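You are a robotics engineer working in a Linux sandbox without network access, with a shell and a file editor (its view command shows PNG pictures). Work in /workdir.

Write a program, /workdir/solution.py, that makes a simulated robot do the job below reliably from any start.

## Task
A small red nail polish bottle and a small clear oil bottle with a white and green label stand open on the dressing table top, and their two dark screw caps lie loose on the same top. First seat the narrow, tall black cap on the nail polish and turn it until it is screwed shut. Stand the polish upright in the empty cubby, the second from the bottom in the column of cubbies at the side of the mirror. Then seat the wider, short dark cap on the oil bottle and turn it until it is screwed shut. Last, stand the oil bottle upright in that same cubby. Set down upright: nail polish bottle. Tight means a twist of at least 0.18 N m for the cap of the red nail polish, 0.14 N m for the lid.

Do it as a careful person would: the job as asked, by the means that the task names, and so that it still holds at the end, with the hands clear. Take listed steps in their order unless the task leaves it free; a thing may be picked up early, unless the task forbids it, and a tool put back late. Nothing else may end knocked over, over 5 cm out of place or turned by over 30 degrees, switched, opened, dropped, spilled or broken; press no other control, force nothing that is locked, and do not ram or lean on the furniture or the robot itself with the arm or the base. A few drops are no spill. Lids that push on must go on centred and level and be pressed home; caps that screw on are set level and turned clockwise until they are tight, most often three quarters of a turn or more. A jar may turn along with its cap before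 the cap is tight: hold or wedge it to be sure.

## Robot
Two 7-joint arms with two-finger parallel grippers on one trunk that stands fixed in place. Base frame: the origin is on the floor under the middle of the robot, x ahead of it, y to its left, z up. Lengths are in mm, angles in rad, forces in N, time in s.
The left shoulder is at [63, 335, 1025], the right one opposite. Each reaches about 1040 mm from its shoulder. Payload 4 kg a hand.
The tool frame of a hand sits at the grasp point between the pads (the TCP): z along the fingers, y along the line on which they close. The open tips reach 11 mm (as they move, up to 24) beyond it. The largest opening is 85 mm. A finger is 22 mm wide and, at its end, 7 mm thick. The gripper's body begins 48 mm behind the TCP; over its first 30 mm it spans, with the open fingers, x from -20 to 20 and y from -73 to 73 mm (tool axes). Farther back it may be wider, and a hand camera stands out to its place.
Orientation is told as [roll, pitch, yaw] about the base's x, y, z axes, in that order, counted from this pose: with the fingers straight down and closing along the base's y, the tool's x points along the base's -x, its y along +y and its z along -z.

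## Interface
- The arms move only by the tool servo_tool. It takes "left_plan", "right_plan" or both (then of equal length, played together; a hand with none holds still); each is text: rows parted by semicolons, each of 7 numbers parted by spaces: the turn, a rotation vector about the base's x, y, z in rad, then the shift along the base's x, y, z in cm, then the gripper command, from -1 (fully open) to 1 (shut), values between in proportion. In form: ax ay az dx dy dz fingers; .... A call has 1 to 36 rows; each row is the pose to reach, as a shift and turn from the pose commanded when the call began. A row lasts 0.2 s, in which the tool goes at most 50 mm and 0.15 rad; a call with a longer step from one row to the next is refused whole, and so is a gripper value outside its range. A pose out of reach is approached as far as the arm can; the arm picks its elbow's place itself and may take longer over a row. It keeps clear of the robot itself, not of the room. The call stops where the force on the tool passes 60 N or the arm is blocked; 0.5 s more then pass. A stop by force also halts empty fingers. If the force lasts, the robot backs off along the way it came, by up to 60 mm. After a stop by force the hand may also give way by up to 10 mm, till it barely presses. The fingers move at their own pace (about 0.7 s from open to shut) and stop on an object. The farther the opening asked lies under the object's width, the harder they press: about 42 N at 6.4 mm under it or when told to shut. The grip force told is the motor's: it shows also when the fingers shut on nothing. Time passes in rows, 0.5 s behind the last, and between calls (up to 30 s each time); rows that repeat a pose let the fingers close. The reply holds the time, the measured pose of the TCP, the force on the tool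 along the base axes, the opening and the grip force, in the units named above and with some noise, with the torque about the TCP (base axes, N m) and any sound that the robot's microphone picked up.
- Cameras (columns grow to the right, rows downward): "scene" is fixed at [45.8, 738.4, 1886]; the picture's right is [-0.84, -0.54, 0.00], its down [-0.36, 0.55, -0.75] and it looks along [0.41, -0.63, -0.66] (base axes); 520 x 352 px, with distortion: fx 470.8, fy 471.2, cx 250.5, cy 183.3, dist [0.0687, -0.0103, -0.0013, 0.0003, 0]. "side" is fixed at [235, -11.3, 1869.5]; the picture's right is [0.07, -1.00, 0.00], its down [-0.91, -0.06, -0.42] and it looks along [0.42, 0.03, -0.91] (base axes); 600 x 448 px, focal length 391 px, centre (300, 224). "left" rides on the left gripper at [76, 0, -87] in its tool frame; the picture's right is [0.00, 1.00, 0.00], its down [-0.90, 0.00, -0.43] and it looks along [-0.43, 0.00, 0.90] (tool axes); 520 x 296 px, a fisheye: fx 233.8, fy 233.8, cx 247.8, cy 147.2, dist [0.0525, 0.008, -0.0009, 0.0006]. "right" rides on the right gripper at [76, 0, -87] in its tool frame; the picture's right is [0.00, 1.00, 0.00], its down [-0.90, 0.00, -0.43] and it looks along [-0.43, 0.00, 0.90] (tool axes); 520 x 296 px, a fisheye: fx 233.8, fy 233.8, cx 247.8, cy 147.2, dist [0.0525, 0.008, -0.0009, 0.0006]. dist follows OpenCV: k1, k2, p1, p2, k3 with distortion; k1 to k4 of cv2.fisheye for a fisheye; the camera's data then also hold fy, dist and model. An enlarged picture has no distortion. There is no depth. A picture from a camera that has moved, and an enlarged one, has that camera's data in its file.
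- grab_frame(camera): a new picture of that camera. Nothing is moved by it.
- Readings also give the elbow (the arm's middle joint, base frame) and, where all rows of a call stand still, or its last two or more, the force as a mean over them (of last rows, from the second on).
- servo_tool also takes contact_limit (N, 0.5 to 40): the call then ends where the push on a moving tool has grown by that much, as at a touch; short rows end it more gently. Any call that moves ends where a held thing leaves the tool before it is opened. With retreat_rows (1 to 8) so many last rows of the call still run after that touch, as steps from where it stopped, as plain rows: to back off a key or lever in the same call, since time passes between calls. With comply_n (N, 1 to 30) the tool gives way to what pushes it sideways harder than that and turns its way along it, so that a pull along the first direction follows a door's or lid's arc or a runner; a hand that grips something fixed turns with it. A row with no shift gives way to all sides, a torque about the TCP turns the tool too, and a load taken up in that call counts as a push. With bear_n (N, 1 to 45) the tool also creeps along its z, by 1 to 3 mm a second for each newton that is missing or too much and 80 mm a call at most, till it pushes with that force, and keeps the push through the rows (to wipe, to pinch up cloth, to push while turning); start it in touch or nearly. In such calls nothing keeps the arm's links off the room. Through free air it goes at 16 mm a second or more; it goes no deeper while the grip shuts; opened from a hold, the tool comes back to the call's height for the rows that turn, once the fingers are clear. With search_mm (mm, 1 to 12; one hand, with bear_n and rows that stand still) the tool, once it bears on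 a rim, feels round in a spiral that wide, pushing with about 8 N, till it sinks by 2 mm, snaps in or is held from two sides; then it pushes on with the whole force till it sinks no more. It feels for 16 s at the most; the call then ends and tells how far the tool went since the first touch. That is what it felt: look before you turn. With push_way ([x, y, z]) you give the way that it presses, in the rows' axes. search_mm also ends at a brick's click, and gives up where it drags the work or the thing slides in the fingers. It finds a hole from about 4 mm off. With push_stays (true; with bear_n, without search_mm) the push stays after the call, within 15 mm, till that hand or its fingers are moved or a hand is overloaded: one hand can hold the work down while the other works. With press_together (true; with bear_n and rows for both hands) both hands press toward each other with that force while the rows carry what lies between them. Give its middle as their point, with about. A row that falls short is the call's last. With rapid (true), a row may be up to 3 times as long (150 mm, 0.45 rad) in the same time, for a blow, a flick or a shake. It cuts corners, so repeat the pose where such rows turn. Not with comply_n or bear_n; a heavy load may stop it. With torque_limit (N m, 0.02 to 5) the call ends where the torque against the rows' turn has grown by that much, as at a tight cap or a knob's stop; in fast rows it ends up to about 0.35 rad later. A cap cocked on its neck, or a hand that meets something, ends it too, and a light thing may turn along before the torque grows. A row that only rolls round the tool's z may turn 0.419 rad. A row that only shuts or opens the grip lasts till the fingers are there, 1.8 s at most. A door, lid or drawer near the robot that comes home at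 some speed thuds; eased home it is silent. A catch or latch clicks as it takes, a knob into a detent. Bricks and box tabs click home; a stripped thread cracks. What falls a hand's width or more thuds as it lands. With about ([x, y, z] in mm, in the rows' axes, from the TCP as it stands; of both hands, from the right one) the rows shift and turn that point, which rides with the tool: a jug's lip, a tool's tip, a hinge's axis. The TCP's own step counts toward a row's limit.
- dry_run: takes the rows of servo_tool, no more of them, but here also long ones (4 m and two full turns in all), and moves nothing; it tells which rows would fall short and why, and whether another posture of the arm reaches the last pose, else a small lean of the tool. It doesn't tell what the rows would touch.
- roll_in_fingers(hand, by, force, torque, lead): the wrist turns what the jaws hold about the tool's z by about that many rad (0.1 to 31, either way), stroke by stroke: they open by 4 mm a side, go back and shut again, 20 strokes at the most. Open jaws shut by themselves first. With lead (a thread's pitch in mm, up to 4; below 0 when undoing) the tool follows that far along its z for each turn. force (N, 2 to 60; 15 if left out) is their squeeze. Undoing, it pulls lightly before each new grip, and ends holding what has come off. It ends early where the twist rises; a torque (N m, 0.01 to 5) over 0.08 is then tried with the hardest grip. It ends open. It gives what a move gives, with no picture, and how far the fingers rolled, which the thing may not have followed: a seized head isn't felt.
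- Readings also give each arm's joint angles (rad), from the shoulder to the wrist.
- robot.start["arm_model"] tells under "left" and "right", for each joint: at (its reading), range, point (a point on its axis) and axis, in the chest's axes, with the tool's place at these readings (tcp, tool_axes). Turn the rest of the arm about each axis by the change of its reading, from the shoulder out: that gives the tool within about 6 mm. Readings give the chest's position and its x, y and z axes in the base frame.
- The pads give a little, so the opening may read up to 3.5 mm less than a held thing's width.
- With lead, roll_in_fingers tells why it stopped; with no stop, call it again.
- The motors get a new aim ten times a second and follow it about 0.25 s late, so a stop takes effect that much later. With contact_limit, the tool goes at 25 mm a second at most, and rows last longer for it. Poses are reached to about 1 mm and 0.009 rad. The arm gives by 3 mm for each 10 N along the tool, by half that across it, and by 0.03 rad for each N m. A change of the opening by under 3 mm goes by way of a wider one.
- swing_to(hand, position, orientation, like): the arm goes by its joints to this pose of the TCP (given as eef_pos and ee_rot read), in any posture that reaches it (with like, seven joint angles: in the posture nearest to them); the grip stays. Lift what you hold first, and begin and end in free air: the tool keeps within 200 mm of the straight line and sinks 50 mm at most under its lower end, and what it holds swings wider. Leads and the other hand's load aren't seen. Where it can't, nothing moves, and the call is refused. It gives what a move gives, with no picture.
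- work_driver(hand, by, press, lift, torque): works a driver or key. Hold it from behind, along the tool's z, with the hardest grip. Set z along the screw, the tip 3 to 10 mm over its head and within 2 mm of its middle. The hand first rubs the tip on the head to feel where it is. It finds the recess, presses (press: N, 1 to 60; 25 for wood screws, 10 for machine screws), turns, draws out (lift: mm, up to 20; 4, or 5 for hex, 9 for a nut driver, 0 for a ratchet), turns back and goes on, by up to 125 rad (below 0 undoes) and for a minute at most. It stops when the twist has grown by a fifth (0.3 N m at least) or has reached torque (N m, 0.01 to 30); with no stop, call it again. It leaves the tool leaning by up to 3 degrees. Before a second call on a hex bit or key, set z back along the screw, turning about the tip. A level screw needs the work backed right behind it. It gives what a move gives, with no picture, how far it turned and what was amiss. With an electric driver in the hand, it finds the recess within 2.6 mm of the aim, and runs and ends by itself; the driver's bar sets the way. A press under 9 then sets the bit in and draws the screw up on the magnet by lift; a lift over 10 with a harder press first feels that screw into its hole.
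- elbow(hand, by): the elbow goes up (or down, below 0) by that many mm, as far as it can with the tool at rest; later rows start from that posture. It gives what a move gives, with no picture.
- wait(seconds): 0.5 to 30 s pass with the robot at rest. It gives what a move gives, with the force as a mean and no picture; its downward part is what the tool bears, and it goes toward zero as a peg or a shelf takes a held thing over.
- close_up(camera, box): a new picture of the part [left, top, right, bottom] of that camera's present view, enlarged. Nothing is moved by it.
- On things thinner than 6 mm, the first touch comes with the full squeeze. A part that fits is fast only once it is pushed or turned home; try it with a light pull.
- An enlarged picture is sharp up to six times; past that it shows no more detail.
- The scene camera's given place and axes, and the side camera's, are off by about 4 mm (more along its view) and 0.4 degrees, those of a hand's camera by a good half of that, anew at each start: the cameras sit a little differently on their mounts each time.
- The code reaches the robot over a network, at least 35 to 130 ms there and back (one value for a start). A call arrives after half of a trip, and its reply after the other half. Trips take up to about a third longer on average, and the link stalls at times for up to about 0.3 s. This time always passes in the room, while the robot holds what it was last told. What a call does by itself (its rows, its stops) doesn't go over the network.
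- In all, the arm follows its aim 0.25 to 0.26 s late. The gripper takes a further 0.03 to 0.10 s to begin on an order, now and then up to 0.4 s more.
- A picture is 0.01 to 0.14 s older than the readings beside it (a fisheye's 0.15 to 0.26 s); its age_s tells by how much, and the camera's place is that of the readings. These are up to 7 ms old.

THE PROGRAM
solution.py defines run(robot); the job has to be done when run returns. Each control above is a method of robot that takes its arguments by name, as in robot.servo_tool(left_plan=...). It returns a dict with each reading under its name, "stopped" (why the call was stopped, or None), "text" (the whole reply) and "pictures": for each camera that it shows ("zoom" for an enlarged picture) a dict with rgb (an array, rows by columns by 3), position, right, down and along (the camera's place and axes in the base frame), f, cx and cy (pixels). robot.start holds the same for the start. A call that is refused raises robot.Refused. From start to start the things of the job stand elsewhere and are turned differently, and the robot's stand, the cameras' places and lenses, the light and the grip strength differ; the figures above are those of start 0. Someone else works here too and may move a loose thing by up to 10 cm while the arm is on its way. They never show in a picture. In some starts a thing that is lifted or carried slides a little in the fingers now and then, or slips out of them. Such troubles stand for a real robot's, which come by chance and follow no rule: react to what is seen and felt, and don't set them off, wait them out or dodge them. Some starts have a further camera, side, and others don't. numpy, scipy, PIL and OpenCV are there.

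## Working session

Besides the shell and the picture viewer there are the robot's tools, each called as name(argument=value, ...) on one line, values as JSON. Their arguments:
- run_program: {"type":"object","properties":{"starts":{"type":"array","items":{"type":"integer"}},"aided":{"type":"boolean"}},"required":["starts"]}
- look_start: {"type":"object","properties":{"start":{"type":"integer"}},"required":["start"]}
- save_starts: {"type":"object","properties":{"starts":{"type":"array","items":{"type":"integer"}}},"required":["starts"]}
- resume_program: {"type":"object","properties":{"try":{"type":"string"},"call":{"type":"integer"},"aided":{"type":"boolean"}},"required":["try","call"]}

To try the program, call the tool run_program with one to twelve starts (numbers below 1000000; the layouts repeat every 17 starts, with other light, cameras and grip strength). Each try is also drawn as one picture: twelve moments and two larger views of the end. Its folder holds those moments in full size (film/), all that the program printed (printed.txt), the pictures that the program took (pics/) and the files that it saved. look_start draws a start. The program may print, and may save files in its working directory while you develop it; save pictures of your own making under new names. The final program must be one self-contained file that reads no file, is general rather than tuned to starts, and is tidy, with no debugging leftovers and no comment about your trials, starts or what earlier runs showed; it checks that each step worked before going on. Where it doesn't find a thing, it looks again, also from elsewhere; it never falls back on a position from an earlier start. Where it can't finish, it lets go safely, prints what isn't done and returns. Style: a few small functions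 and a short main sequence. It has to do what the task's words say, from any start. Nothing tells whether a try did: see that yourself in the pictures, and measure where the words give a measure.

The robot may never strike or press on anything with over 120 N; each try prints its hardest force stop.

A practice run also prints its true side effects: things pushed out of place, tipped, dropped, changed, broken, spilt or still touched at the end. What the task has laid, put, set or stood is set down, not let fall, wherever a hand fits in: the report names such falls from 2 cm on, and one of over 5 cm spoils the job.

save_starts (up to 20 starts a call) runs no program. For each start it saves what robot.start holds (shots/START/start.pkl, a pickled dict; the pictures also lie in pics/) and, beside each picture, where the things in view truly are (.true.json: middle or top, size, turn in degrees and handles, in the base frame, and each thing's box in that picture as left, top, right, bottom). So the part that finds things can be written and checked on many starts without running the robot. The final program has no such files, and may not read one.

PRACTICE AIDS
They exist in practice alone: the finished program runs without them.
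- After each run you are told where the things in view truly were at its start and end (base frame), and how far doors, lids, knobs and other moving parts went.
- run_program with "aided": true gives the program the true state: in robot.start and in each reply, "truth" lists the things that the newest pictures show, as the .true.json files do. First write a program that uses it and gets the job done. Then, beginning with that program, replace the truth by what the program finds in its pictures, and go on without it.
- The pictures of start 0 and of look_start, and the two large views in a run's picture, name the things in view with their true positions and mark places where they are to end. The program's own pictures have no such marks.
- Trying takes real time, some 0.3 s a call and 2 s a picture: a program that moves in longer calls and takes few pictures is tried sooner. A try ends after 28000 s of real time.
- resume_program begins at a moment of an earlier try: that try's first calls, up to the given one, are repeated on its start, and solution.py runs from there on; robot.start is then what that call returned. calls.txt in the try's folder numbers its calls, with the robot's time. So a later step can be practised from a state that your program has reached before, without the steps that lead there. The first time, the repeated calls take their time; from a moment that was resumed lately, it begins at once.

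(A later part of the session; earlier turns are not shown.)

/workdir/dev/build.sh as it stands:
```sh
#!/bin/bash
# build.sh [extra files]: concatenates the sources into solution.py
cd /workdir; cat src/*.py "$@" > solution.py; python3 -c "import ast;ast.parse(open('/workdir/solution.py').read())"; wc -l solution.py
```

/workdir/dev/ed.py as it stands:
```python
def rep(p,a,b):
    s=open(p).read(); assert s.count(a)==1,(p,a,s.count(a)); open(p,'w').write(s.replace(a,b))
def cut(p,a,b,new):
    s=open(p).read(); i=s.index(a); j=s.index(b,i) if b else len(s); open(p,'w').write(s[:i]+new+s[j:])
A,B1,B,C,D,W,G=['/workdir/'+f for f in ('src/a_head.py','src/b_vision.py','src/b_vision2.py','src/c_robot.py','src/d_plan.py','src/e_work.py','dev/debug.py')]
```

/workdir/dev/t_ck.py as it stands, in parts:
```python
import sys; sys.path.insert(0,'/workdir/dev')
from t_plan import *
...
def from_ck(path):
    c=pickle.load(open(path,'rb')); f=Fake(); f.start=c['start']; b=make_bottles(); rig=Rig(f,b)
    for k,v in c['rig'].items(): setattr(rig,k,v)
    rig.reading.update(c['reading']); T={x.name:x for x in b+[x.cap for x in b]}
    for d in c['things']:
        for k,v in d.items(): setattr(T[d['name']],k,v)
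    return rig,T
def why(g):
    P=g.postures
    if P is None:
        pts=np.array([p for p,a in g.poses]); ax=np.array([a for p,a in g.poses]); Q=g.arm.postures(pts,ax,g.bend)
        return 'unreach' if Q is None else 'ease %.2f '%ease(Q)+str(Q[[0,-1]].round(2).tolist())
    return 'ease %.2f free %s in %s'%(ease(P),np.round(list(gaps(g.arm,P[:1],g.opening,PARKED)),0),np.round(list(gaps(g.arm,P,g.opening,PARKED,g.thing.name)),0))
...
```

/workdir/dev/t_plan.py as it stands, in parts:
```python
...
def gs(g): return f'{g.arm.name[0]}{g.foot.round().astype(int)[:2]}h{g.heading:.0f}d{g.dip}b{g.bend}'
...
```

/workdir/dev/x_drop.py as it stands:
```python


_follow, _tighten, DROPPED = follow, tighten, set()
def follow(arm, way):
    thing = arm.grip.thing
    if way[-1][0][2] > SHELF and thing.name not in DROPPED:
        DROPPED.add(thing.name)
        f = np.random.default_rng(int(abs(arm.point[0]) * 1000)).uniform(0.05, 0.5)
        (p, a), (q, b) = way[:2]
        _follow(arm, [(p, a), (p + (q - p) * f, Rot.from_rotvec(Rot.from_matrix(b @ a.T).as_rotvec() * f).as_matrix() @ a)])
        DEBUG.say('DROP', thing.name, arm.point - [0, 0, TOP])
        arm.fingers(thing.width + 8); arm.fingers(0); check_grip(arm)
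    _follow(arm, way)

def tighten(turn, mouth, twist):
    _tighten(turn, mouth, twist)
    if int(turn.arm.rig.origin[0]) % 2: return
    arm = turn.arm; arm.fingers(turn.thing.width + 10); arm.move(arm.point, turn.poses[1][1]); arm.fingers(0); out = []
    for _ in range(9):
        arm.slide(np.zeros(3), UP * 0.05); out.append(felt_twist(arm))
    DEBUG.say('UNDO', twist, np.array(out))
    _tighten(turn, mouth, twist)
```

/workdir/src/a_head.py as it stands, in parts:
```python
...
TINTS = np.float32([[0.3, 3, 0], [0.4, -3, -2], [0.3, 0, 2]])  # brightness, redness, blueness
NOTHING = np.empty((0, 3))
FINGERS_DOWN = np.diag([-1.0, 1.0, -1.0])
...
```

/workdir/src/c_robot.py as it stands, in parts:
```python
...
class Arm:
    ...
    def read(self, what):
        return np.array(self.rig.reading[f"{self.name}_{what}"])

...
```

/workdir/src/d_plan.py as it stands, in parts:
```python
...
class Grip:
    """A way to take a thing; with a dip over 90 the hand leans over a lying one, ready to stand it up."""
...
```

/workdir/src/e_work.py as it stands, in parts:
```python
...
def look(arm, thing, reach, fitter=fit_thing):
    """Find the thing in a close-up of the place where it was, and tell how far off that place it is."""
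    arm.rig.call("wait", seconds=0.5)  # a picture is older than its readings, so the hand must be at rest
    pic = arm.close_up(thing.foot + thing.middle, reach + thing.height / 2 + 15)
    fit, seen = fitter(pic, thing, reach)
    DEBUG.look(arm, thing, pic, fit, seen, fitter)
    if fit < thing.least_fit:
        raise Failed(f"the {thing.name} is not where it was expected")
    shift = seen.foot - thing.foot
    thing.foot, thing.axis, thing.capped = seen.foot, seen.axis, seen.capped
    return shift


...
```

```bash
cd /workdir; cat > /tmp/e.py <<'EOF'
import sys; sys.path.insert(0,'/workdir/dev')
from ed import *
rep(W,'    if fit < thing.least_fit:\n','    if fit < max(thing.least_fit, LEAST_FIT_LYING * seen.lies):\n')
rep(A,'NOTHING = np.empty','LEAST_FIT_LYING = 0.42  # a thing that may point anywhere fits other edges more easily\nNOTHING = np.empty')
EOF
python3 /tmp/e.py; cat > /tmp/a.py <<'EOF'
import sys; sys.path.insert(0,'/workdir/dev')
from t_ck import *
for f in ('158','162'):
    p=sorted(glob.glob(f'runs/028_start{f}/ck*.pkl'))[-1]; rig,T=from_ck(p); t=T['nail polish']; print(f,t.foot,t.axis)
    for arm in rig.arms:
        for dip in (15,25,35,50):
          for h in (-180,-90,0,90):
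            for bend in (-1,1):
              g=Grip(arm,t,h,dip,bend)
              if abs((g.heading+180)%360-180)<80:
                w=why(g)
                if 'unreach' not in w: print('  ',gs(g),w[:120])
EOF
OMP_NUM_THREADS=1 python3 /tmp/a.py | grep -v "b1 ease -" | head -60
```

```text
158 [ -40.90600415   47.76234141 1078.        ] [-0.80901699  0.58778525  0.        ]
   l[-41  48]h-36d15b-1 ease 1.00 free [ 10. 211.  66.] in [  0. 211. 315.]
   l[-41  48]h-36d25b-1 ease -1.96 [[0.61, 0.37, 0.0, 1.69, 0.29, -0.05, -0.29], [0.61, 0.6, 0.0, 1.42, 0.53, -0.02, -0.52]]
   l[-41  48]h-36d35b-1 ease -1.31 [[0.61, 0.4, 0.0, 1.44, 3.11, -0.34, -3.1], [0.61, 0.63, 0.0, 1.22, 3.11, -0.34, -3.11]]
   l[-41  48]h-36d35b1 ease 1.00 free [  0. 211.  64.] in [  0. 210. 361.]
   l[-41  48]h-36d50b-1 ease -1.52 [[0.61, 0.57, 0.0, 0.93, 3.13, -0.94, -3.13], [0.61, 0.77, 0.0, 0.75, 3.13, -0.92, -3.13]]
   l[-41  48]h-36d50b1 ease 1.00 free [  0. 211.  61.] in [ -7. 210. 390.]
   r[-41  48]h-36d15b-1 ease 1.00 free [ 10. 152.  66.] in [  0. 152. 315.]
   r[-41  48]h-36d15b1 ease 1.00 free [ 10. 152.  66.] in [  0. 152. 315.]
   r[-41  48]h54d15b-1 ease 1.00 free [  0. 236.  84.] in [  0. 236. 298.]
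   r[-41  48]h54d15b1 ease 1.00 free [  0. 236.  84.] in [  0. 236. 298.]
   r[-41  48]h-36d25b-1 ease 1.00 free [  4. 163.  65.] in [  0. 163. 339.]
   r[-41  48]h-36d25b1 ease 1.00 free [  4. 163.  65.] in [  0. 163. 339.]
   r[-41  48]h54d25b-1 ease 1.00 free [  0. 236.  83.] in [  0. 236. 322.]
   r[-41  48]h54d25b1 ease 1.00 free [  0. 236.  83.] in [  0. 236. 322.]
   r[-41  48]h-36d35b-1 ease 1.00 free [  0. 176.  64.] in [  0. 176. 361.]
   r[-41  48]h-36d35b1 ease 1.00 free [  0. 176.  64.] in [  0. 176. 361.]
   r[-41  48]h54d35b-1 ease 1.00 free [  0. 236.  79.] in [  0. 236. 345.]
   r[-41  48]h54d35b1 ease 1.00 free [  0. 236.  79.] in [  0. 236. 345.]
   r[-41  48]h-36d50b-1 ease 1.00 free [  0. 198.  61.] in [ -7. 198. 388.]
   r[-41  48]h-36d50b1 ease 1.00 free [  0. 198.  61.] in [ -7. 198. 388.]
   r[-41  48]h54d50b-1 ease 1.00 free [  0. 236.  72.] in [  0. 236. 377.]
   r[-41  48]h54d50b1 ease 1.00 free [  0. 236.  72.] in [  0. 236. 377.]
162 [ -40.1946917   38.8532464 1078.       ] [-0.62932039 -0.77714596  0.        ]
   l[-40  39]h-39d15b-1 ease 1.00 free [  0. 228.  84.] in [  0. 224. 265.]
   l[-40  39]h-39d15b1 ease 1.00 free [  0. 228.  84.] in [  0. 224. 265.]
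   l[-40  39]h-39d25b-1 ease -0.60 [[0.47, 0.35, 0.0, 1.73, 1.26, -0.2, -1.17], [0.51, 0.58, 0.0, 1.48, 1.28, -0.16, -1.21]]
   l[-40  39]h-39d35b-1 ease 1.00 free [  0. 225.  79.] in [  0. 222. 314.]
   l[-40  39]h-39d35b1 ease 1.00 free [  0. 225.  79.] in [  0. 222. 314.]
   l[-40  39]h-39d50b-1 ease -0.39 [[0.52, 0.53, 0.0, 1.02, 3.01, -0.91, -2.93], [0.53, 0.71, 0.0, 0.87, 3.02, -0.87, -2.95]]
   l[-40  39]h-39d50b1 ease 1.00 free [  0. 223.  71.] in [-13. 221. 346.]
   r[-40  39]h-39d15b-1 ease 1.00 free [  0. 142.  84.] in [  0. 142. 265.]
   r[-40  39]h-39d15b1 ease 1.00 free [  0. 142.  84.] in [  0. 142. 265.]
   r[-40  39]h51d15b-1 ease 1.00 free [  0. 241.  66.] in [  0. 241. 324.]
   r[-40  39]h51d15b1 ease 1.00 free [  0. 241.  66.] in [  0. 241. 324.]
   r[-40  39]h-39d25b-1 ease 1.00 free [  0. 155.  82.] in [  0. 155. 290.]
   r[-40  39]h-39d25b1 ease 1.00 free [  0. 155.  82.] in [  0. 155. 290.]
   r[-40  39]h51d25b-1 ease 1.00 free [  0. 241.  65.] in [  0. 241. 343.]
   r[-40  39]h51d25b1 ease 1.00 free [  0. 241.  65.] in [  0. 241. 343.]
   r[-40  39]h-39d35b-1 ease 1.00 free [  0. 168.  79.] in [  0. 168. 314.]
   r[-40  39]h-39d35b1 ease 1.00 free [  0. 168.  79.] in [  0. 168. 314.]
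   r[-40  39]h51d35b-1 ease 1.00 free [  0. 241.  64.] in [  0. 241. 360.]
   r[-40  39]h51d35b1 ease 1.00 free [  0. 241.  64.] in [  0. 241. 360.]
   r[-40  39]h-39d50b-1 ease 1.00 free [  0. 192.  71.] in [-13. 192. 346.]
   r[-40  39]h-39d50b1 ease 1.00 free [  0. 192.  71.] in [-13. 192. 346.]
   r[-40  39]h51d50b-1 ease 1.00 free [  0. 241.  61.] in [  0. 241. 381.]
   r[-40  39]h51d50b1 ease 1.00 free [  0. 241.  61.] in [  0. 241. 381.]
```

```bash
cd /workdir; python3 - <<'EOF'
s=open('dev/x_drop.py').read()
s=s[:s.index('def tighten')].replace('uniform(0.05, 0.5)','uniform(0.05, 0.5 if int(arm.rig.origin[0]) % 2 else 1.0)')
open('dev/x_drop2.py','w').write(s)
EOF
dev/build.sh dev/debug.py dev/x_drop2.py
```

```text
1352 solution.py
```

run_program(starts=[139,140,165,166,167,168,169,171], aided=true)

```text
start 139: the program ran to its end; ended at 865 s after 412 calls; force stops 0; side effects: none; picture: runs/029_start139/film.png
truly, at the start (base frame, mm): nail polish bottle middle [804.0, 90.0, 769.0], turned 14.0 degrees; second hutch cubby top [805.0, -212.0, 1078.0], turned -135.0 degrees; oil dropper bottle middle [675.0, 45.0, 790.0], turned 120.0 degrees
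truly, at the end (base frame, mm): nail polish bottle middle [831.0, -172.0, 1097.0], turned -41.0 degrees; second hutch cubby top [805.0, -212.0, 1078.0], turned -135.0 degrees; oil dropper bottle middle [769.0, -205.0, 1118.0], turned 105.0 degrees
truly, parts that move: white roller drum turns from 0 (shut) to 360 (open) degrees: -1.6 at the start, -1.6 to -1.6 on the way, -1.6 at the end; upper dressing table drawer slides from 0 (shut) to 265 (open) mm: 0 at the start, 0 to 0 on the way, 0 at the end; hair pin case lid turns from 0 (shut) to 115 (open) degrees: -0 at the start, -0 to -0 on the way, -0 at the end; wide dressing table drawer slides from 0 (shut) to 265 (open) mm: 0 at the start, 0 to 0 on the way, 0 at the end; water spray pump slides from 0 (shut) to 5 (open) mm: -0 at the start, -0 to -0 on the way, -0 at the end; lower dressing table drawer slides from 0 (shut) to 265 (open) mm: 0 at the start, 0 to 0 on the way, 0 at the end
Trying again: the left hand does not hold the nail polish.
Trying again: the tall cap was not set down.
Trying again: the right hand does not hold the nail polish.
Trying again: the right hand does not hold the oil bottle.

start 140: the program ran to its end; ended at 803 s after 381 calls; force stops 0; side effects: none; picture: runs/029_start140/film.png
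truly, at the start (base frame, mm): nail polish bottle middle [816.0, 57.0, 769.0], turned -131.0 degrees; second hutch cubby top [734.0, -212.0, 1078.0], turned -135.0 degrees; oil dropper bottle middle [574.0, -141.0, 790.0], turned -148.0 degrees; hair spray can middle [707.0, -269.0, 1377.0], turned -135.0 degrees; lid middle [707.0, -269.0, 1444.0], turned -135.0 degrees
truly, at the end (base frame, mm): nail polish bottle middle [751.0, -168.0, 1097.0], turned -127.0 degrees; second hutch cubby top [734.0, -212.0, 1078.0], turned -135.0 degrees; oil dropper bottle middle [706.0, -202.0, 1118.0], turned -59.0 degrees
truly, parts that move: water spray pump slides from 0 (shut) to 5 (open) mm: -0 at the start, -0 to -0 on the way, -0 at the end; hair pin case lid turns from 0 (shut) to 115 (open) degrees: -0 at the start, -0 to -0 on the way, -0 at the end; upper dressing table drawer slides from 0 (shut) to 265 (open) mm: 0 at the start, 0 to 0 on the way, 0 at the end; white roller drum turns from 0 (shut) to 360 (open) degrees: -1.6 at the start, -1.6 to -1.6 on the way, -1.6 at the end; wide dressing table drawer slides from 0 (shut) to 265 (open) mm: 0 at the start, 0 to 0 on the way, 0 at the end; lower dressing table drawer slides from 0 (shut) to 265 (open) mm: 0 at the start, 0 to 0 on the way, 0 at the end
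Trying again: the right hand does not hold the nail polish.
Trying again: the right hand does not hold the oil bottle.

start 165: the program ran to its end; ended at 970 s after 457 calls; force stops 0; side effects: none; picture: runs/029_start165/film.png
truly, at the start (base frame, mm): nail polish bottle middle [473.0, -1.0, 769.0], turned -89.0 degrees; second hutch cubby top [663.0, -141.0, 1078.0], turned -135.0 degrees; oil dropper bottle middle [740.0, 134.0, 790.0], turned -71.0 degrees; hair spray can middle [636.0, -198.0, 1377.0], turned -135.0 degrees; lid middle [636.0, -198.0, 1444.0], turned -135.0 degrees; lotion cap middle [683.0, -64.0, 1024.0], turned -95.0 degrees; hand cream tube middle [638.0, -143.0, 977.0], turned -115.0 degrees; jar candle middle [665.0, -141.0, 1575.0], turned -135.0 degrees
truly, at the end (base frame, mm): nail polish bottle middle [685.0, -99.0, 1097.0], turned -159.0 degrees; second hutch cubby top [663.0, -141.0, 1078.0], turned -135.0 degrees; oil dropper bottle middle [642.0, -139.0, 1118.0], turned -102.0 degrees
truly, parts that move: water spray pump slides from 0 (shut) to 5 (open) mm: -0 at the start, -0 to -0 on the way, -0 at the end; upper dressing table drawer slides from 0 (shut) to 265 (open) mm: 0 at the start, 0 to 0 on the way, 0 at the end; white roller drum turns from 0 (shut) to 360 (open) degrees: -1.6 at the start, -1.6 to -1.6 on the way, -1.6 at the end; hair pin case lid turns from 0 (shut) to 115 (open) degrees: -0 at the start, -0 to -0 on the way, -0 at the end; wide dressing table drawer slides from 0 (shut) to 265 (open) mm: 0 at the start, 0 to 0 on the way, 0 at the end; lower dressing table drawer slides from 0 (shut) to 265 (open) mm: 0 at the start, 0 to 0 on the way, 0 at the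 end; scent pump slides from 0 (shut) to 2 (open) mm: -0 at the start, -0 to -0 on the way, -0 at the end; serum pump slides from 0 (shut) to 7 (open) mm: -0 at the start, -0 to -0 on the way, -0 at the end
Trying again: the right hand was stopped: stopped in row 1 (right hand): the held thing left the tool; the commanded pose is now the measured one.
Trying again: the left hand does not hold the nail polish.
Trying again: the left hand does not hold the nail polish.
Trying again: the right hand does not hold the oil bottle.

start 166: the program ran to its end; ended at 1131 s after 426 calls; force stops 0; side effects: nail polish tipped; nail polish was dropped, not set down; picture: runs/029_start166/film.png
truly, at the start (base frame, mm): nail polish bottle middle [670.0, 25.0, 769.0], turned 114.0 degrees; second hutch cubby top [734.0, -212.0, 1078.0], turned -135.0 degrees; oil dropper bottle middle [471.0, -41.0, 790.0], turned 20.0 degrees; hair spray can middle [707.0, -269.0, 1377.0], turned -135.0 degrees; lid middle [707.0, -269.0, 1444.0], turned -135.0 degrees
truly, at the end (base frame, mm): nail polish bottle middle [624.0, 292.0, 12.0], turned -6.0 degrees; second hutch cubby top [734.0, -212.0, 1078.0], turned -135.0 degrees; oil dropper bottle middle [471.0, -41.0, 790.0], turned 20.0 degrees
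truly, parts that move: upper dressing table drawer slides from 0 (shut) to 265 (open) mm: 0 at the start, 0 to 0 on the way, 0 at the end; hair pin case lid turns from 0 (shut) to 115 (open) degrees: -0 at the start, -0 to -0 on the way, -0 at the end; lower dressing table drawer slides from 0 (shut) to 265 (open) mm: 0 at the start, 0 to 0 on the way, 0 at the end; white roller drum turns from 0 (shut) to 360 (open) degrees: -1.6 at the start, -1.6 to -1.6 on the way, -1.6 at the end; wide dressing table drawer slides from 0 (shut) to 265 (open) mm: 0 at the start, 0 to 0 on the way, 0 at the end; water spray pump slides from 0 (shut) to 5 (open) mm: -0 at the start, -0 to -0 on the way, -0 at the end; scent pump slides from 0 (shut) to 2 (open) mm: -0 at the start, -0 to -0 on the way, -0 at the end; bare refill drum turns from 0 (shut) to 360 (open) degrees: 0 at the start, 0 to 0 on the way, 0 at the end
Trying again: the left hand was stopped: stopped in row 7 (left hand): the held thing left the tool; the commanded pose is now the measured one.
Trying again: the right hand does not hold the nail polish.
Trying again: no way was found to bring the things to where they are needed.
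Trying again: no way was found to bring the things to where they are needed.
Trying again: no way was found to bring the things to where they are needed.
Trying again: no way was found to bring the things to where they are needed.
Trying again: no way was found to bring the things to where they are needed.
Trying again: no way was found to bring the things to where they are needed.
Trying again: no way was found to bring the things to where they are needed.
Not done: stand the nail polish in the cubby; screw the oil bottle shut; stand the oil bottle in the cubby; check that the nail polish still stands there (it failed again and again).

start 167: the program ran to its end; ended at 701 s after 363 calls; force stops 0; side effects: nail polish was dropped, not set down; essential oil was dropped, not set down; picture: runs/029_start167/film.png
truly, at the start (base frame, mm): nail polish bottle middle [725.0, 248.0, 769.0], turned 151.0 degrees; second hutch cubby top [734.0, -212.0, 1078.0], turned -135.0 degrees; oil dropper bottle middle [608.0, 103.0, 790.0], turned 37.0 degrees; hair spray can middle [707.0, -269.0, 1377.0], turned -135.0 degrees; lid middle [707.0, -269.0, 1444.0], turned -135.0 degrees; lotion cap middle [754.0, -134.0, 1024.0], turned -95.0 degrees
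truly, at the end (base frame, mm): nail polish bottle middle [751.0, -164.0, 1097.0], turned -167.0 degrees; second hutch cubby top [734.0, -212.0, 1078.0], turned -135.0 degrees; oil dropper bottle middle [704.0, -209.0, 1118.0], turned 49.0 degrees
truly, parts that move: water spray pump slides from 0 (shut) to 5 (open) mm: -0 at the start, -0 to -0 on the way, -0 at the end; white roller drum turns from 0 (shut) to 360 (open) degrees: -1.6 at the start, -1.6 to -1.6 on the way, -1.6 at the end; upper dressing table drawer slides from 0 (shut) to 265 (open) mm: 0 at the start, 0 to 0 on the way, 0 at the end; wide dressing table drawer slides from 0 (shut) to 265 (open) mm: 0 at the start, 0 to 0 on the way, 0 at the end; hair pin case lid turns from 0 (shut) to 115 (open) degrees: -0 at the start, -0 to -0 on the way, -0 at the end; bare refill drum turns from 0 (shut) to 360 (open) degrees: 0 at the start, 0 to 0 on the way, 0 at the end; scent pump slides from 0 (shut) to 2 (open) mm: -0 at the start, -0 to -0 on the way, -0 at the end; lower dressing table drawer slides from 0 (shut) to 265 (open) mm: 0 at the start, 0 to 0 on the way, 0 at the end
Trying again: the right hand does not hold the nail polish.
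Trying again: the right hand does not hold the oil bottle.

start 168: the program ran to its end; ended at 870 s after 447 calls; force stops 0; side effects: none; picture: runs/029_start168/film.png
truly, at the start (base frame, mm): nail polish bottle middle [704.0, 95.0, 769.0], turned 92.0 degrees; second hutch cubby top [805.0, -212.0, 1078.0], turned -135.0 degrees; oil dropper bottle middle [825.0, 134.0, 790.0], turned -20.0 degrees
truly, at the end (base frame, mm): nail polish bottle middle [825.0, -167.0, 1097.0], turned -61.0 degrees; second hutch cubby top [805.0, -212.0, 1078.0], turned -135.0 degrees; oil dropper bottle middle [778.0, -213.0, 1118.0], turned -73.0 degrees
truly, parts that move: white roller drum turns from 0 (shut) to 360 (open) degrees: -1.6 at the start, -1.6 to -1.6 on the way, -1.6 at the end; wide dressing table drawer slides from 0 (shut) to 265 (open) mm: 0 at the start, 0 to 0 on the way, 0 at the end; upper dressing table drawer slides from 0 (shut) to 265 (open) mm: 0 at the start, 0 to 0 on the way, 0 at the end; hair pin case lid turns from 0 (shut) to 115 (open) degrees: -0 at the start, -0 to -0 on the way, -0 at the end; lower dressing table drawer slides from 0 (shut) to 265 (open) mm: 0 at the start, 0 to 0 on the way, 0 at the end; water spray pump slides from 0 (shut) to 5 (open) mm: -0 at the start, -0 to -0 on the way, -0 at the end
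Trying again: the right hand does not hold the nail polish.
Trying again: the left hand does not hold the oil bottle.

start 169: the program ran to its end; ended at 630 s after 311 calls; force stops 0; side effects: nail polish was dropped, not set down; essential oil was dropped, not set down; picture: runs/029_start169/film.png
truly, at the start (base frame, mm): nail polish bottle middle [491.0, 18.0, 769.0], turned -48.0 degrees; second hutch cubby top [734.0, -212.0, 1078.0], turned -135.0 degrees; oil dropper bottle middle [559.0, 32.0, 790.0], turned -154.0 degrees; hair spray can middle [707.0, -269.0, 1377.0], turned -135.0 degrees; lid middle [707.0, -269.0, 1444.0], turned -135.0 degrees
truly, at the end (base frame, mm): nail polish bottle middle [752.0, -168.0, 1097.0], turned -115.0 degrees; second hutch cubby top [734.0, -212.0, 1078.0], turned -135.0 degrees; oil dropper bottle middle [710.0, -213.0, 1118.0], turned 172.0 degrees
truly, parts that move: water spray pump slides from 0 (shut) to 5 (open) mm: -0 at the start, -0 to -0 on the way, -0 at the end; upper dressing table drawer slides from 0 (shut) to 265 (open) mm: 0 at the start, 0 to 0 on the way, 0 at the end; lower dressing table drawer slides from 0 (shut) to 265 (open) mm: 0 at the start, 0 to 0 on the way, 0 at the end; white roller drum turns from 0 (shut) to 360 (open) degrees: -1.6 at the start, -1.6 to -1.6 on the way, -1.6 at the end; hair pin case lid turns from 0 (shut) to 115 (open) degrees: -0 at the start, -0 to -0 on the way, -0 at the end; wide dressing table drawer slides from 0 (shut) to 265 (open) mm: 0 at the start, 0 to 0 on the way, 0 at the end
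Trying again: the right hand does not hold the nail polish.
Trying again: the right hand does not hold the oil bottle.

start 171: the program ran to its end; ended at 2060 s after 602 calls; force stops 0; side effects: nail polish tipped; nail polish was dropped, not set down; picture: runs/029_start171/film.png
truly, at the start (base frame, mm): nail polish bottle middle [877.0, 109.0, 769.0], turned 105.0 degrees; second hutch cubby top [805.0, -212.0, 1078.0], turned -135.0 degrees; oil dropper bottle middle [818.0, -83.0, 790.0], turned -3.0 degrees
truly, at the end (base frame, mm): nail polish bottle middle [441.0, 332.0, 12.0], turned -60.0 degrees; second hutch cubby top [805.0, -212.0, 1078.0], turned -135.0 degrees; oil dropper bottle middle [818.0, -83.0, 790.0], turned -3.0 degrees
truly, parts that move: water spray pump slides from 0 (shut) to 5 (open) mm: -0 at the start, -0 to -0 on the way, -0 at the end; white roller drum turns from 0 (shut) to 360 (open) degrees: -1.6 at the start, -1.6 to -1.6 on the way, -1.6 at the end; hair pin case lid turns from 0 (shut) to 115 (open) degrees: -0 at the start, -0 to -0 on the way, -0 at the end; upper dressing table drawer slides from 0 (shut) to 265 (open) mm: 0 at the start, 0 to 0 on the way, 0 at the end; wide dressing table drawer slides from 0 (shut) to 265 (open) mm: 0 at the start, 0 to 0 on the way, 0 at the end; lower dressing table drawer slides from 0 (shut) to 265 (open) mm: 0 at the start, 0 to 0 on the way, 0 at the end
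Trying again: the right hand does not hold the nail polish.
Trying again: the nail polish was not found.
Trying again: the nail polish was not found.
Trying again: the nail polish was not found.
Trying again: no way was found to bring the things to where they are needed.
Trying again: the nail polish was not found.
Trying again: no way was found to bring the things to where they are needed.
Trying again: the nail polish is not where it was expected.
Not done: stand the nail polish in the cubby; screw the oil bottle shut; stand the oil bottle in the cubby; check that the nail polish still stands there (it failed again and again).
```

```bash
cd /workdir; grep -B14 -A14 "tall cap was not set down" runs/029_start139/log.txt | cut -c1-200; for s in 166 171; do grep -B8 "no way" runs/029_start$s/log.txt | grep -E "look.*nail" | awk '$8>0.44' | head -3 | cut -c1-200; done; grep -E "FAILED|carry" runs/029_start165/log.txt | cut -c1-200
```

```text
#61 160s r238 look10 left nail polish 0.848 [-213.2, 214.8, 750.0] moved [3.2, -2.4] err [-0.65, -0.05] 769.000 0  
#62 161s r239    off left [0.98, 0.38, -1.86]
#65 163s r242 look11 left nail polish 0.784 [-214.0, 213.6, 750.0] moved [-0.8, -1.2] err [-1.45, -1.25] 769.000 0  
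#70 178s r260 touch False 6.400 24.5
#71 181s r262 touch True 3.100 24.5
#72 182s r265 touch True 3.100 24.5
#77 187s r274 look12 left nail polish 0.840 [-318.1, 176.4, 750.0] moved [0.9, -0.6] err [-0.51, 0.12] 769.000 0  REC
#77 187s r276 carry tall cap <left [-300.  243.] h0 d60 b1> <left [-284.  -68.] h-45 d60 b1>
#81 195s r283 look13 left tall cap 0.670 [-298.8, 241.5, 750.0] moved [1.6, -1.2] err [-1.66, -1.05] 764.000 0  
#84 198s r286 look14 left tall cap 0.780 [-298.0, 242.3, 750.0] moved [0.8, 0.8] err [-0.86, -0.25] 764.000 0  
#85 201s r289    off left [-0.11, -1.37, -1.48]
#89 208s r299    off left [-0.79, -0.16, 2.42]
#91 216s r308 touch False 79.218 17.2
#92 224s r317 touch False 55.718 0.0
#92 224s r317 FAILED the tall cap was not set down ['screw_shut', 'arrange', 'carry', 'touch_down']
#105 244s r342 likely nail polish [-319.0, 175.0, 750.0] 0.672
#107 248s r347 look15 right nail polish 0.637 [-320.3, 176.7, 750.0] moved [-1.3, 1.7] err [-3.62, 0.66] 769.000 0  REC
#107 248s r348 likely oil bottle [-274.0, 91.0, 750.0] 0.550
#109 252s r355 look16 right oil bottle 0.620 [-275.7, 90.8, 750.0] moved [-1.7, -0.2] err [-3.67, -0.07] 790.000 0  REC
#109 252s r378 likely tall cap [-283.0, -68.0, 750.0] 0.783
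#111 278s r396 look17 right tall cap 0.835 [-283.6, -67.8, 750.0] moved [-0.6, 0.2] err [-3.37, 1.08] 764.000 0  REC
#111 278s r398 likely short cap [-289.0, 1.0, 750.0] 0.700
#113 283s r405 look18 right short cap 0.714 [-291.5, 2.4, 750.0] moved [-2.5, 1.4]  REC
#113 283s r405 plan <right [-320.  177.] h30 d10 b-1> <left [-320.  177.] h30 d90 b1> <left [-284.  -68.] h0 d90 b1>
#122 301s r420 look19 right nail polish 0.800 [-319.5, 176.7, 750.0] moved [0.8, 0.0] err [-2.82, 0.66] 769.000 0  
#125 304s r423 look20 right nail polish 0.789 [-320.3, 175.5, 750.0] moved [-0.8, -1.2] err [-3.62, -0.54] 769.000 0  
#126 307s r426    off right [-0.33, -2.21, -1.1]
#133 316s r441 look21 left nail polish 0.680 [-317.14, 176.37, 750.0] moved [3.2, 0.8] err [0.23, -1.79] 770.000 0  
#136 321s r448 look22 left nail polish 0.649 [-319.14, 177.57, 750.0] moved [-2.0, 1.2] err [-1.77, -0.59] 770.000 0  
#246 558s r914 look36 right nail polish 0.454 [-316.3, -54.8, 750.0] moved [5.7, -1.8] err [119.86, -331.1] 12.000 96 capped REC
#277 652s r1065 look43 left nail polish 0.449 [-63.3, 294.8, 750.0] moved [9.7, -3.2] err [373.68, 16.15] 12.000 96 axis [-0.41, -0.91, 0.0] capped REC
#288 702s r1173 look46 right nail polish 0.457 [-74.6, 278.6, 750.0] moved [-1.6, -19.4] err [362.38, -0.05] 12.000 96 axis [-0.16, 0.99, 0.0] capped REC
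#432 1374s r2344 look86 left nail polish 0.459 [-65.3, 232.2, 750.0] moved [16.7, -8.8] err [576.67, 96.92] 12.000 96 axis [-0.1, 0.99, 0.0] capped REC
#551 1845s r3040 look115 left nail polish 0.477 [-64.6, 232.9, 750.0] moved [2.4, 0.9] err [577.8, 101.48] 12.000 96 axis [-0.16, 0.99, 0.0] capped REC
#21 44s r65 carry tall cap <right [-298.  235.] h90 d25 b-1> <right [-249.  107.] h45 d25 b-1>
#36 72s r93 FAILED the right hand was stopped: stopped in row 1 (right hand): the held thing left the tool; the commanded pose is now the measured one ['screw_shut', 'arrange', 'carry', 'follow', 'fol
#61 156s r208 carry tall cap <right [-298.  236.] h75 d25 b-1> <right [-249.  107.] h45 d25 b-1>
#180 372s r472 carry nail polish <left [-234.  -33.] h90 d25 b-1> <left [-17.  45.] h30 d25 b-1>
#196 393s r493 FAILED the left hand does not hold the nail polish ['shelve', 'carry', 'follow', 'check_grip']
#220 469s r599 carry nail polish <left [-216.  -30.] h75 d25 b-1> <left [-17.  45.] h30 d25 b-1>
#237 505s r621 FAILED the left hand does not hold the nail polish ['shelve', 'carry', 'follow', 'follow', 'check_grip']
#261 576s r782 carry nail polish <left [-214.  -28.] h75 d25 b-1> <left [-17.  45.] h30 d25 b-1>
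#289 630s r836 carry oil bottle <right [-142.  246.] h75 d25 b-1> <right [-214.  247.] h90 d25 b-1>
#385 806s r1007 carry oil bottle <right [-214.  250.] h45 d25 b-1> <right [-17. -15.] h0 d25 b-1>
#400 828s r1024 FAILED the right hand does not hold the oil bottle ['shelve', 'carry', 'follow', 'check_grip']
#420 891s r1109 carry oil bottle <right [-203.  222.] h45 d25 b-1> <right [-17. -15.] h0 d25 b-1>
```

```bash
cd /workdir; python3 - <<'EOF'
import glob,re,numpy as np
from collections import defaultdict
T=defaultdict(list);F=defaultdict(list)
for f in glob.glob('runs/02[2-9]*/log.txt'):
    for l in open(f):
        m=re.search(r'look\d+ \w+ (\w+ \w+) ([\d.-]+) \[.*?\] moved \[.*?\] err \[(.*?)\]',l)
        if m:
            e=np.hypot(*map(float,m[3].split(','))); k=(m[1],'lying' if 'axis' in l else 'up')
            (T if e<16 else F)[k].append((float(m[2]),f[5:18]))
for k in sorted(T): print(k,len(T[k]),'true',sorted(T[k])[:4],'\n      false',len(F[k]),sorted(F[k])[::-1][:5])
EOF
for n in "nail polish" "oil bottle" "tall cap" "short cap"; do echo $n $(grep -h -o -E "look[0-9]+ \w+ $n [0-9.]+" runs/02[47]*/log.txt | awk '{print $5}' | sort -n | awk '$1>0.3' | head -12); done
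```

```text
('nail polish', 'lying') 96 true [(0.565, '025_start136/'), (0.569, '025_start139/'), (0.575, '028_start159/'), (0.59, '025_start143/')] 
      false 118 [(0.775, '028_start158/'), (0.696, '028_start162/'), (0.689, '028_start162/'), (0.589, '025_start147/'), (0.585, '025_start147/')]
('nail polish', 'up') 641 true [(0.479, '022_start112/'), (0.487, '022_start112/'), (0.497, '022_start112/'), (0.511, '022_start112/')] 
      false 99 [(0.469, '029_start166/'), (0.454, '029_start166/'), (0.415, '029_start166/'), (0.408, '029_start166/'), (0.382, '029_start166/')]
('oil bottle', 'lying') 75 true [(0.355, '025_start136/'), (0.399, '028_start160/'), (0.405, '025_start136/'), (0.406, '025_start136/')] 
      false 60 [(0.406, '022_start108/'), (0.4, '022_start108/'), (0.391, '028_start159/'), (0.388, '022_start108/'), (0.377, '022_start108/')]
('oil bottle', 'up') 528 true [(0.291, '022_start114/'), (0.301, '029_start171/'), (0.376, '029_start166/'), (0.411, '029_start165/')] 
      false 11 [(0.393, '022_start108/'), (0.284, '028_start159/'), (0.273, '022_start108/'), (0.272, '028_start159/'), (0.271, '028_start159/')]
('short cap', 'lying') 51 true [(0.595, '026_start156/'), (0.601, '026_start152/'), (0.607, '026_start151/'), (0.614, '026_start157/')] 
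      false 0 []
('short cap', 'up') 267 true [(0.551, '025_start141/'), (0.583, '022_start13/l'), (0.59, '029_start139/'), (0.606, '029_start139/')] 
      false 1 [(0.433, '022_start108/')]
('tall cap', 'lying') 54 true [(0.581, '026_start157/'), (0.605, '026_start156/'), (0.611, '023_start124/'), (0.611, '026_start151/')] 
      false 0 []
('tall cap', 'up') 231 true [(0.604, '029_start167/'), (0.617, '023_start118/'), (0.617, '023_start120/'), (0.627, '029_start140/')] 
      false 0 []
nail polish 0.552 0.605 0.618 0.620 0.624 0.630 0.631 0.632 0.633 0.636 0.636 0.637
oil bottle 0.412 0.415 0.419 0.428 0.438 0.440 0.482 0.489 0.499 0.502 0.504 0.505
tall cap 0.418 0.446 0.527 0.593 0.604 0.617 0.622 0.631 0.632 0.635 0.636 0.636
short cap 0.553 0.575 0.599 0.612 0.627 0.628 0.630 0.632 0.632 0.650 0.651 0.654
```

```bash
cd /workdir; grep -E -B2 -A3 "tall cap 0\.(418|446|527)" runs/02[47]*/log.txt | cut -c6-190; grep -E "oil bottle 0\.(355|405|406)" runs/025_start136/log.txt | cut -c1-190
```

```text
024_start1008/log.txt-#18 37s r56 look1 right oil bottle 0.611 [-283.5, -57.7, 750.0] moved [2.5, -1.7]  REC
024_start1008/log.txt-#18 37s r58 likely tall cap [-298.0, 241.0, 750.0] 0.472
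024_start1008/log.txt:#20 43s r66 look2 right tall cap 0.527 [-298.9, 249.0, 750.0] moved [-0.9, 8.0] axis [0.45, -0.89, 0.0]  REC
024_start1008/log.txt-#20 43s r66 likely tall cap [-280.0, -5.0, 750.0] 0.305
024_start1008/log.txt:#22 46s r80 look3 right tall cap 0.418 [-279.1, -15.3, 750.0] moved [0.9, -10.3] axis [-0.54, -0.84, 0.0]  REC
024_start1008/log.txt-#22 46s r80 likely tall cap [-271.0, -80.0, 750.0] 0.252
024_start1008/log.txt:#24 49s r92 look4 right tall cap 0.446 [-276.9, -63.6, 750.0] moved [-5.9, 16.4] axis [-0.63, -0.78, 0.0]  REC
024_start1008/log.txt-#24 49s r98 likely short cap [-286.0, 1.0, 750.0] 0.621
024_start1008/log.txt-#26 54s r112 look5 right short cap 0.697 [-286.2, 1.2, 750.0] moved [-0.2, 0.2]  REC
024_start1008/log.txt-#33 69s r342 likely tall cap [-298.0, 241.0, 750.0] 0.542
#447 838s r1392 look39 right oil bottle 0.405 [-359.3, 165.0, 750.0] moved [-1.3, -1.0] err [-1.81, -2.63] 767.000 113 axis [-0.99, -0.1, 0.0] capped REC
#451 846s r1404 look40 right oil bottle 0.406 [-361.3, 166.6, 750.0] moved [-2.0, 1.6] err [-3.81, -1.03] 767.000 113 axis [-1.0, 0.05, 0.0] capped 
#454 849s r1410 look41 right oil bottle 0.355 [-355.7, 165.8, 750.0] moved [5.6, -0.8] err [1.79, -1.83] 767.000 113 axis [-1.0, 0.05, 0.0] capped 
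```

```bash
cd /workdir && ls && ls dev src && wc -l src/*.py && cat dev/build.sh && cat src/a_head.py
```

```text
dev
pics
runs
shots
solution.py
src
start0
dev:
base.py
build.sh
calls.py
data.py
debug.py
e1.py
e2.py
e3.py
e4.py
e5.py
e6.py
e7.py
e8.py
e9.py
ed.py
ends.py
fine.py
hollow.py
keep
lk.py
looks.py
mkset.py
mont.py
raw.py
rep.py
sv.py
t_ck.py
t_dresser.py
t_fit.py
t_gen.py
t_lie.py
t_mov.py
t_plan.py
t_rand.py
t_rec.py
t_set.py
util.py
x1.py
x_cub.py
x_drop.py
x_drop2.py
x_flip.py
x_lay.py

src:
a_head.py
b_vision.py
b_vision2.py
c_robot.py
d_plan.py
e_work.py
  146 src/a_head.py
  109 src/b_vision.py
  107 src/b_vision2.py
  148 src/c_robot.py
  378 src/d_plan.py
  386 src/e_work.py
 1274 total
#!/bin/bash
# build.sh [extra files]: concatenates the sources into solution.py
cd /workdir; cat src/*.py "$@" > solution.py; python3 -c "import ast;ast.parse(open('/workdir/solution.py').read())"; wc -l solution.py
"""Screw the caps on the nail polish and the oil bottle and stand both in the empty cubby.

The dresser and the things on it are found by matching their shapes to the pictures. One hand
holds a bottle from the side while the other seats the cap by feel and turns it till the wrist
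reads enough twist. Every move is first checked against a model of the arms and the furniture.
A step that goes wrong is tried again after a fresh look round, and what fell over is stood up.

Lengths are in mm. All work is done in the dresser's frame: origin on the floor under the
middle of the cubby, x toward the wall, y toward the mirror, z up.
"""
import contextlib
import functools
import itertools
import warnings
from dataclasses import dataclass, field, replace

import cv2
import numpy as np
from scipy.optimize import minimize
from scipy.spatial import KDTree
from scipy.spatial.distance import cdist
from scipy.spatial.transform import Rotation as Rot

warnings.filterwarnings("ignore", "Gimbal lock")

UP = np.array([0.0, 0.0, 1.0])
TINTS = np.float32([[0.3, 3, 0], [0.4, -3, -2], [0.3, 0, 2]])  # brightness, redness, blueness
LEAST_FIT_LYING = 0.42  # a thing that may point anywhere fits other edges more easily
NOTHING = np.empty((0, 3))
FINGERS_DOWN = np.diag([-1.0, 1.0, -1.0])

# The dresser's measures.
TOP, SHELF, CEILING = 750.0, 1078.0, 1284.0
FRONT, HUTCH, WALL = -369.0, -69.0, 71.0
RIGHT, LEFT, HALF_CUBBY = -118.0, 682.0, 102.0
TOP_EDGES = [((FRONT, RIGHT, TOP), (FRONT, LEFT, TOP)),
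             ((FRONT, RIGHT, TOP), (HUTCH, RIGHT, TOP)),
             ((FRONT, LEFT, TOP), (HUTCH, LEFT, TOP))]
CUBBY_EDGES = ([((HUTCH, y, 910), (HUTCH, y, 1400)) for y in (RIGHT, -HALF_CUBBY, HALF_CUBBY, -RIGHT)]
               + [((HUTCH, -HALF_CUBBY, z), (HUTCH, HALF_CUBBY, z))
                  for z in (SHELF - 16, SHELF, CEILING, CEILING + 16)])
FURNITURE = np.array([  # boxes, low and high corner
    [(FRONT, RIGHT, 0), (WALL, LEFT, TOP)],
    [(HUTCH, RIGHT, 890), (WALL, LEFT, SHELF)],
    [(HUTCH, RIGHT, CEILING), (WALL, LEFT, 2500)],
    [(HUTCH, HALF_CUBBY, 890), (WALL, LEFT, 2500)],
    [(HUTCH, RIGHT, 0), (WALL, -HALF_CUBBY, 2500)],
    [(HUTCH, LEFT - 16, 0), (WALL, LEFT, 2500)],
    [(WALL - 16, -3000, 0), (3000, 3000, 2500)]]) + [(-14, -14, 0), (14, 14, 0)]

# The robot's measures.
UPPER_ARM, FOREARM, HAND = 420.8, 314.4, 309.5
JOINT_LOW = np.array([-1.6, -2.19, -3.05, 0.15, -3.05, -2.04, -3.05])
JOINT_HIGH = np.array([1.6, 2.19, 3.05, 2.53, 3.05, 2.04, 3.05])
PARKED = np.array([-0.2, -0.3, 0.0, 1.95, 0.0, 1.45, 0.0])
FINGER_ROW = 180  # the fingers hide a hand camera's picture below it
PAD_DEPTH = 10.0  # from the fingertips to the axis of what they hold

# Degrees: how steeply the fingers may point down, lean aside over a lying thing, and turn a cap in one stroke.
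HOLD_DIPS, STANDING_DIPS, LYING_DIPS = (10, 22), (25, 40, 60), (35, 50, 65, 80, 100, 115, 130)
ROLL, STROKE = 12.0, 90.0


class Failed(Exception):
    """A step did not work."""


@dataclass(eq=False)
class Thing:
    """A round thing with a shape of (height, radius); once seen, it rests on the point 'foot'."""
    name: str
    shape: list
    tint: tuple  # weights of log red, green and blue that set it off from the wood
    least_fit: float  # how well it must fit a close-up
    reddest: float = 0.4  # the most that log red exceeds log green on its body
    grip_height: float = 0.0
    cap: "Thing" = None
    seat: float = 0.0  # the height of its cap's lower edge when shut
    twist: float = 0.0  # N m that make its cap tight
    capped: bool = False
    tight: bool = False
    foot: np.ndarray = None
    axis: np.ndarray = field(default_factory=UP.copy)  # from its bottom to its top
    lost_at: np.ndarray = None  # where a hand lost it, so that it may have fallen over

    @property
    def profile(self):
        if not self.capped:
            return self.shape
        return ([ring for ring in self.shape if ring[0] < self.seat]
                + [(self.seat + height, radius) for height, radius in self.cap.shape])

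    @property
    def height(self):
        return self.profile[-1][0]

    @property
    def width(self):
        return 2 * max(radius for _, radius in self.profile)

    @property
    def lies(self):
        return abs(self.axis[2]) < 0.5

    @property
    def upright(self):
        return self.axis[2] > 0.5

    @property
    def middle(self):
        return UP * (self.width if self.lies else self.height) / 2

    @property
    def shelved(self):
        return self.foot is not None and self.foot[2] == SHELF

    def at(self, foot, axis=UP):
        return replace(self, foot=foot, axis=axis)

    def surface(self, spacing, sides):
        """Points all over it, from its middle and with its axis as z, as (ring, side, 3)."""
        heights = np.linspace(0, self.height, 2 + int(self.height / spacing))[:, None]
        radii, angles = np.interp(heights, *zip(*self.profile)), np.arange(sides) * 2 * np.pi / sides
        return np.dstack([radii * np.cos(angles), radii * np.sin(angles), heights - self.height / 2 + 0 * angles])

    @property
    def points(self):
        """Points all over it, from its foot."""
        return self.middle + Rot.align_vectors(self.axis, UP)[0].apply(self.surface(9, 12).reshape(-1, 3))

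    def guises(self, step):
        """It in every way that it may rest, lying every 'step' degrees; also with and without a cap in doubt."""
        axes = [UP] + ([] if self.cap else [-UP]) + [turn_z(heading)[0] for heading in range(0, 360, step)]
        doubt = self.cap and not self.tight and (self.capped or self.cap.lost_at is not None)
        return [replace(self, axis=axis, capped=capped)
                for axis in axes for capped in ((False, True) if doubt else (self.capped,))]


def make_bottles():
    red, brown, dark = (2, -2, 0), (8, -10, 2), (-4, 0, 1.5)
    polish = [(0, 12.5), (1.5, 13.5), (22, 13.5), (26.5, 11.3), (30, 5), (39, 5)]
    oil = [(0, 14.5), (2, 16), (44, 16), (58, 9.2), (60, 10.6), (62, 9), (79.5, 9)]
    tall_cap = Thing("tall cap", [(0, 8.8), (26.5, 6.9), (28, 5.6)], dark, 0.42, grip_height=23)
    short_cap = Thing("short cap", [(0, 11.8), (16, 11.6), (18, 10)], dark, 0.42)
    return [Thing("nail polish", polish, red, 0.45, reddest=np.inf, cap=tall_cap, seat=31, twist=0.18),
            Thing("oil bottle", oil, brown, 0.33, grip_height=28, cap=short_cap, seat=65.5, twist=0.14)]
```

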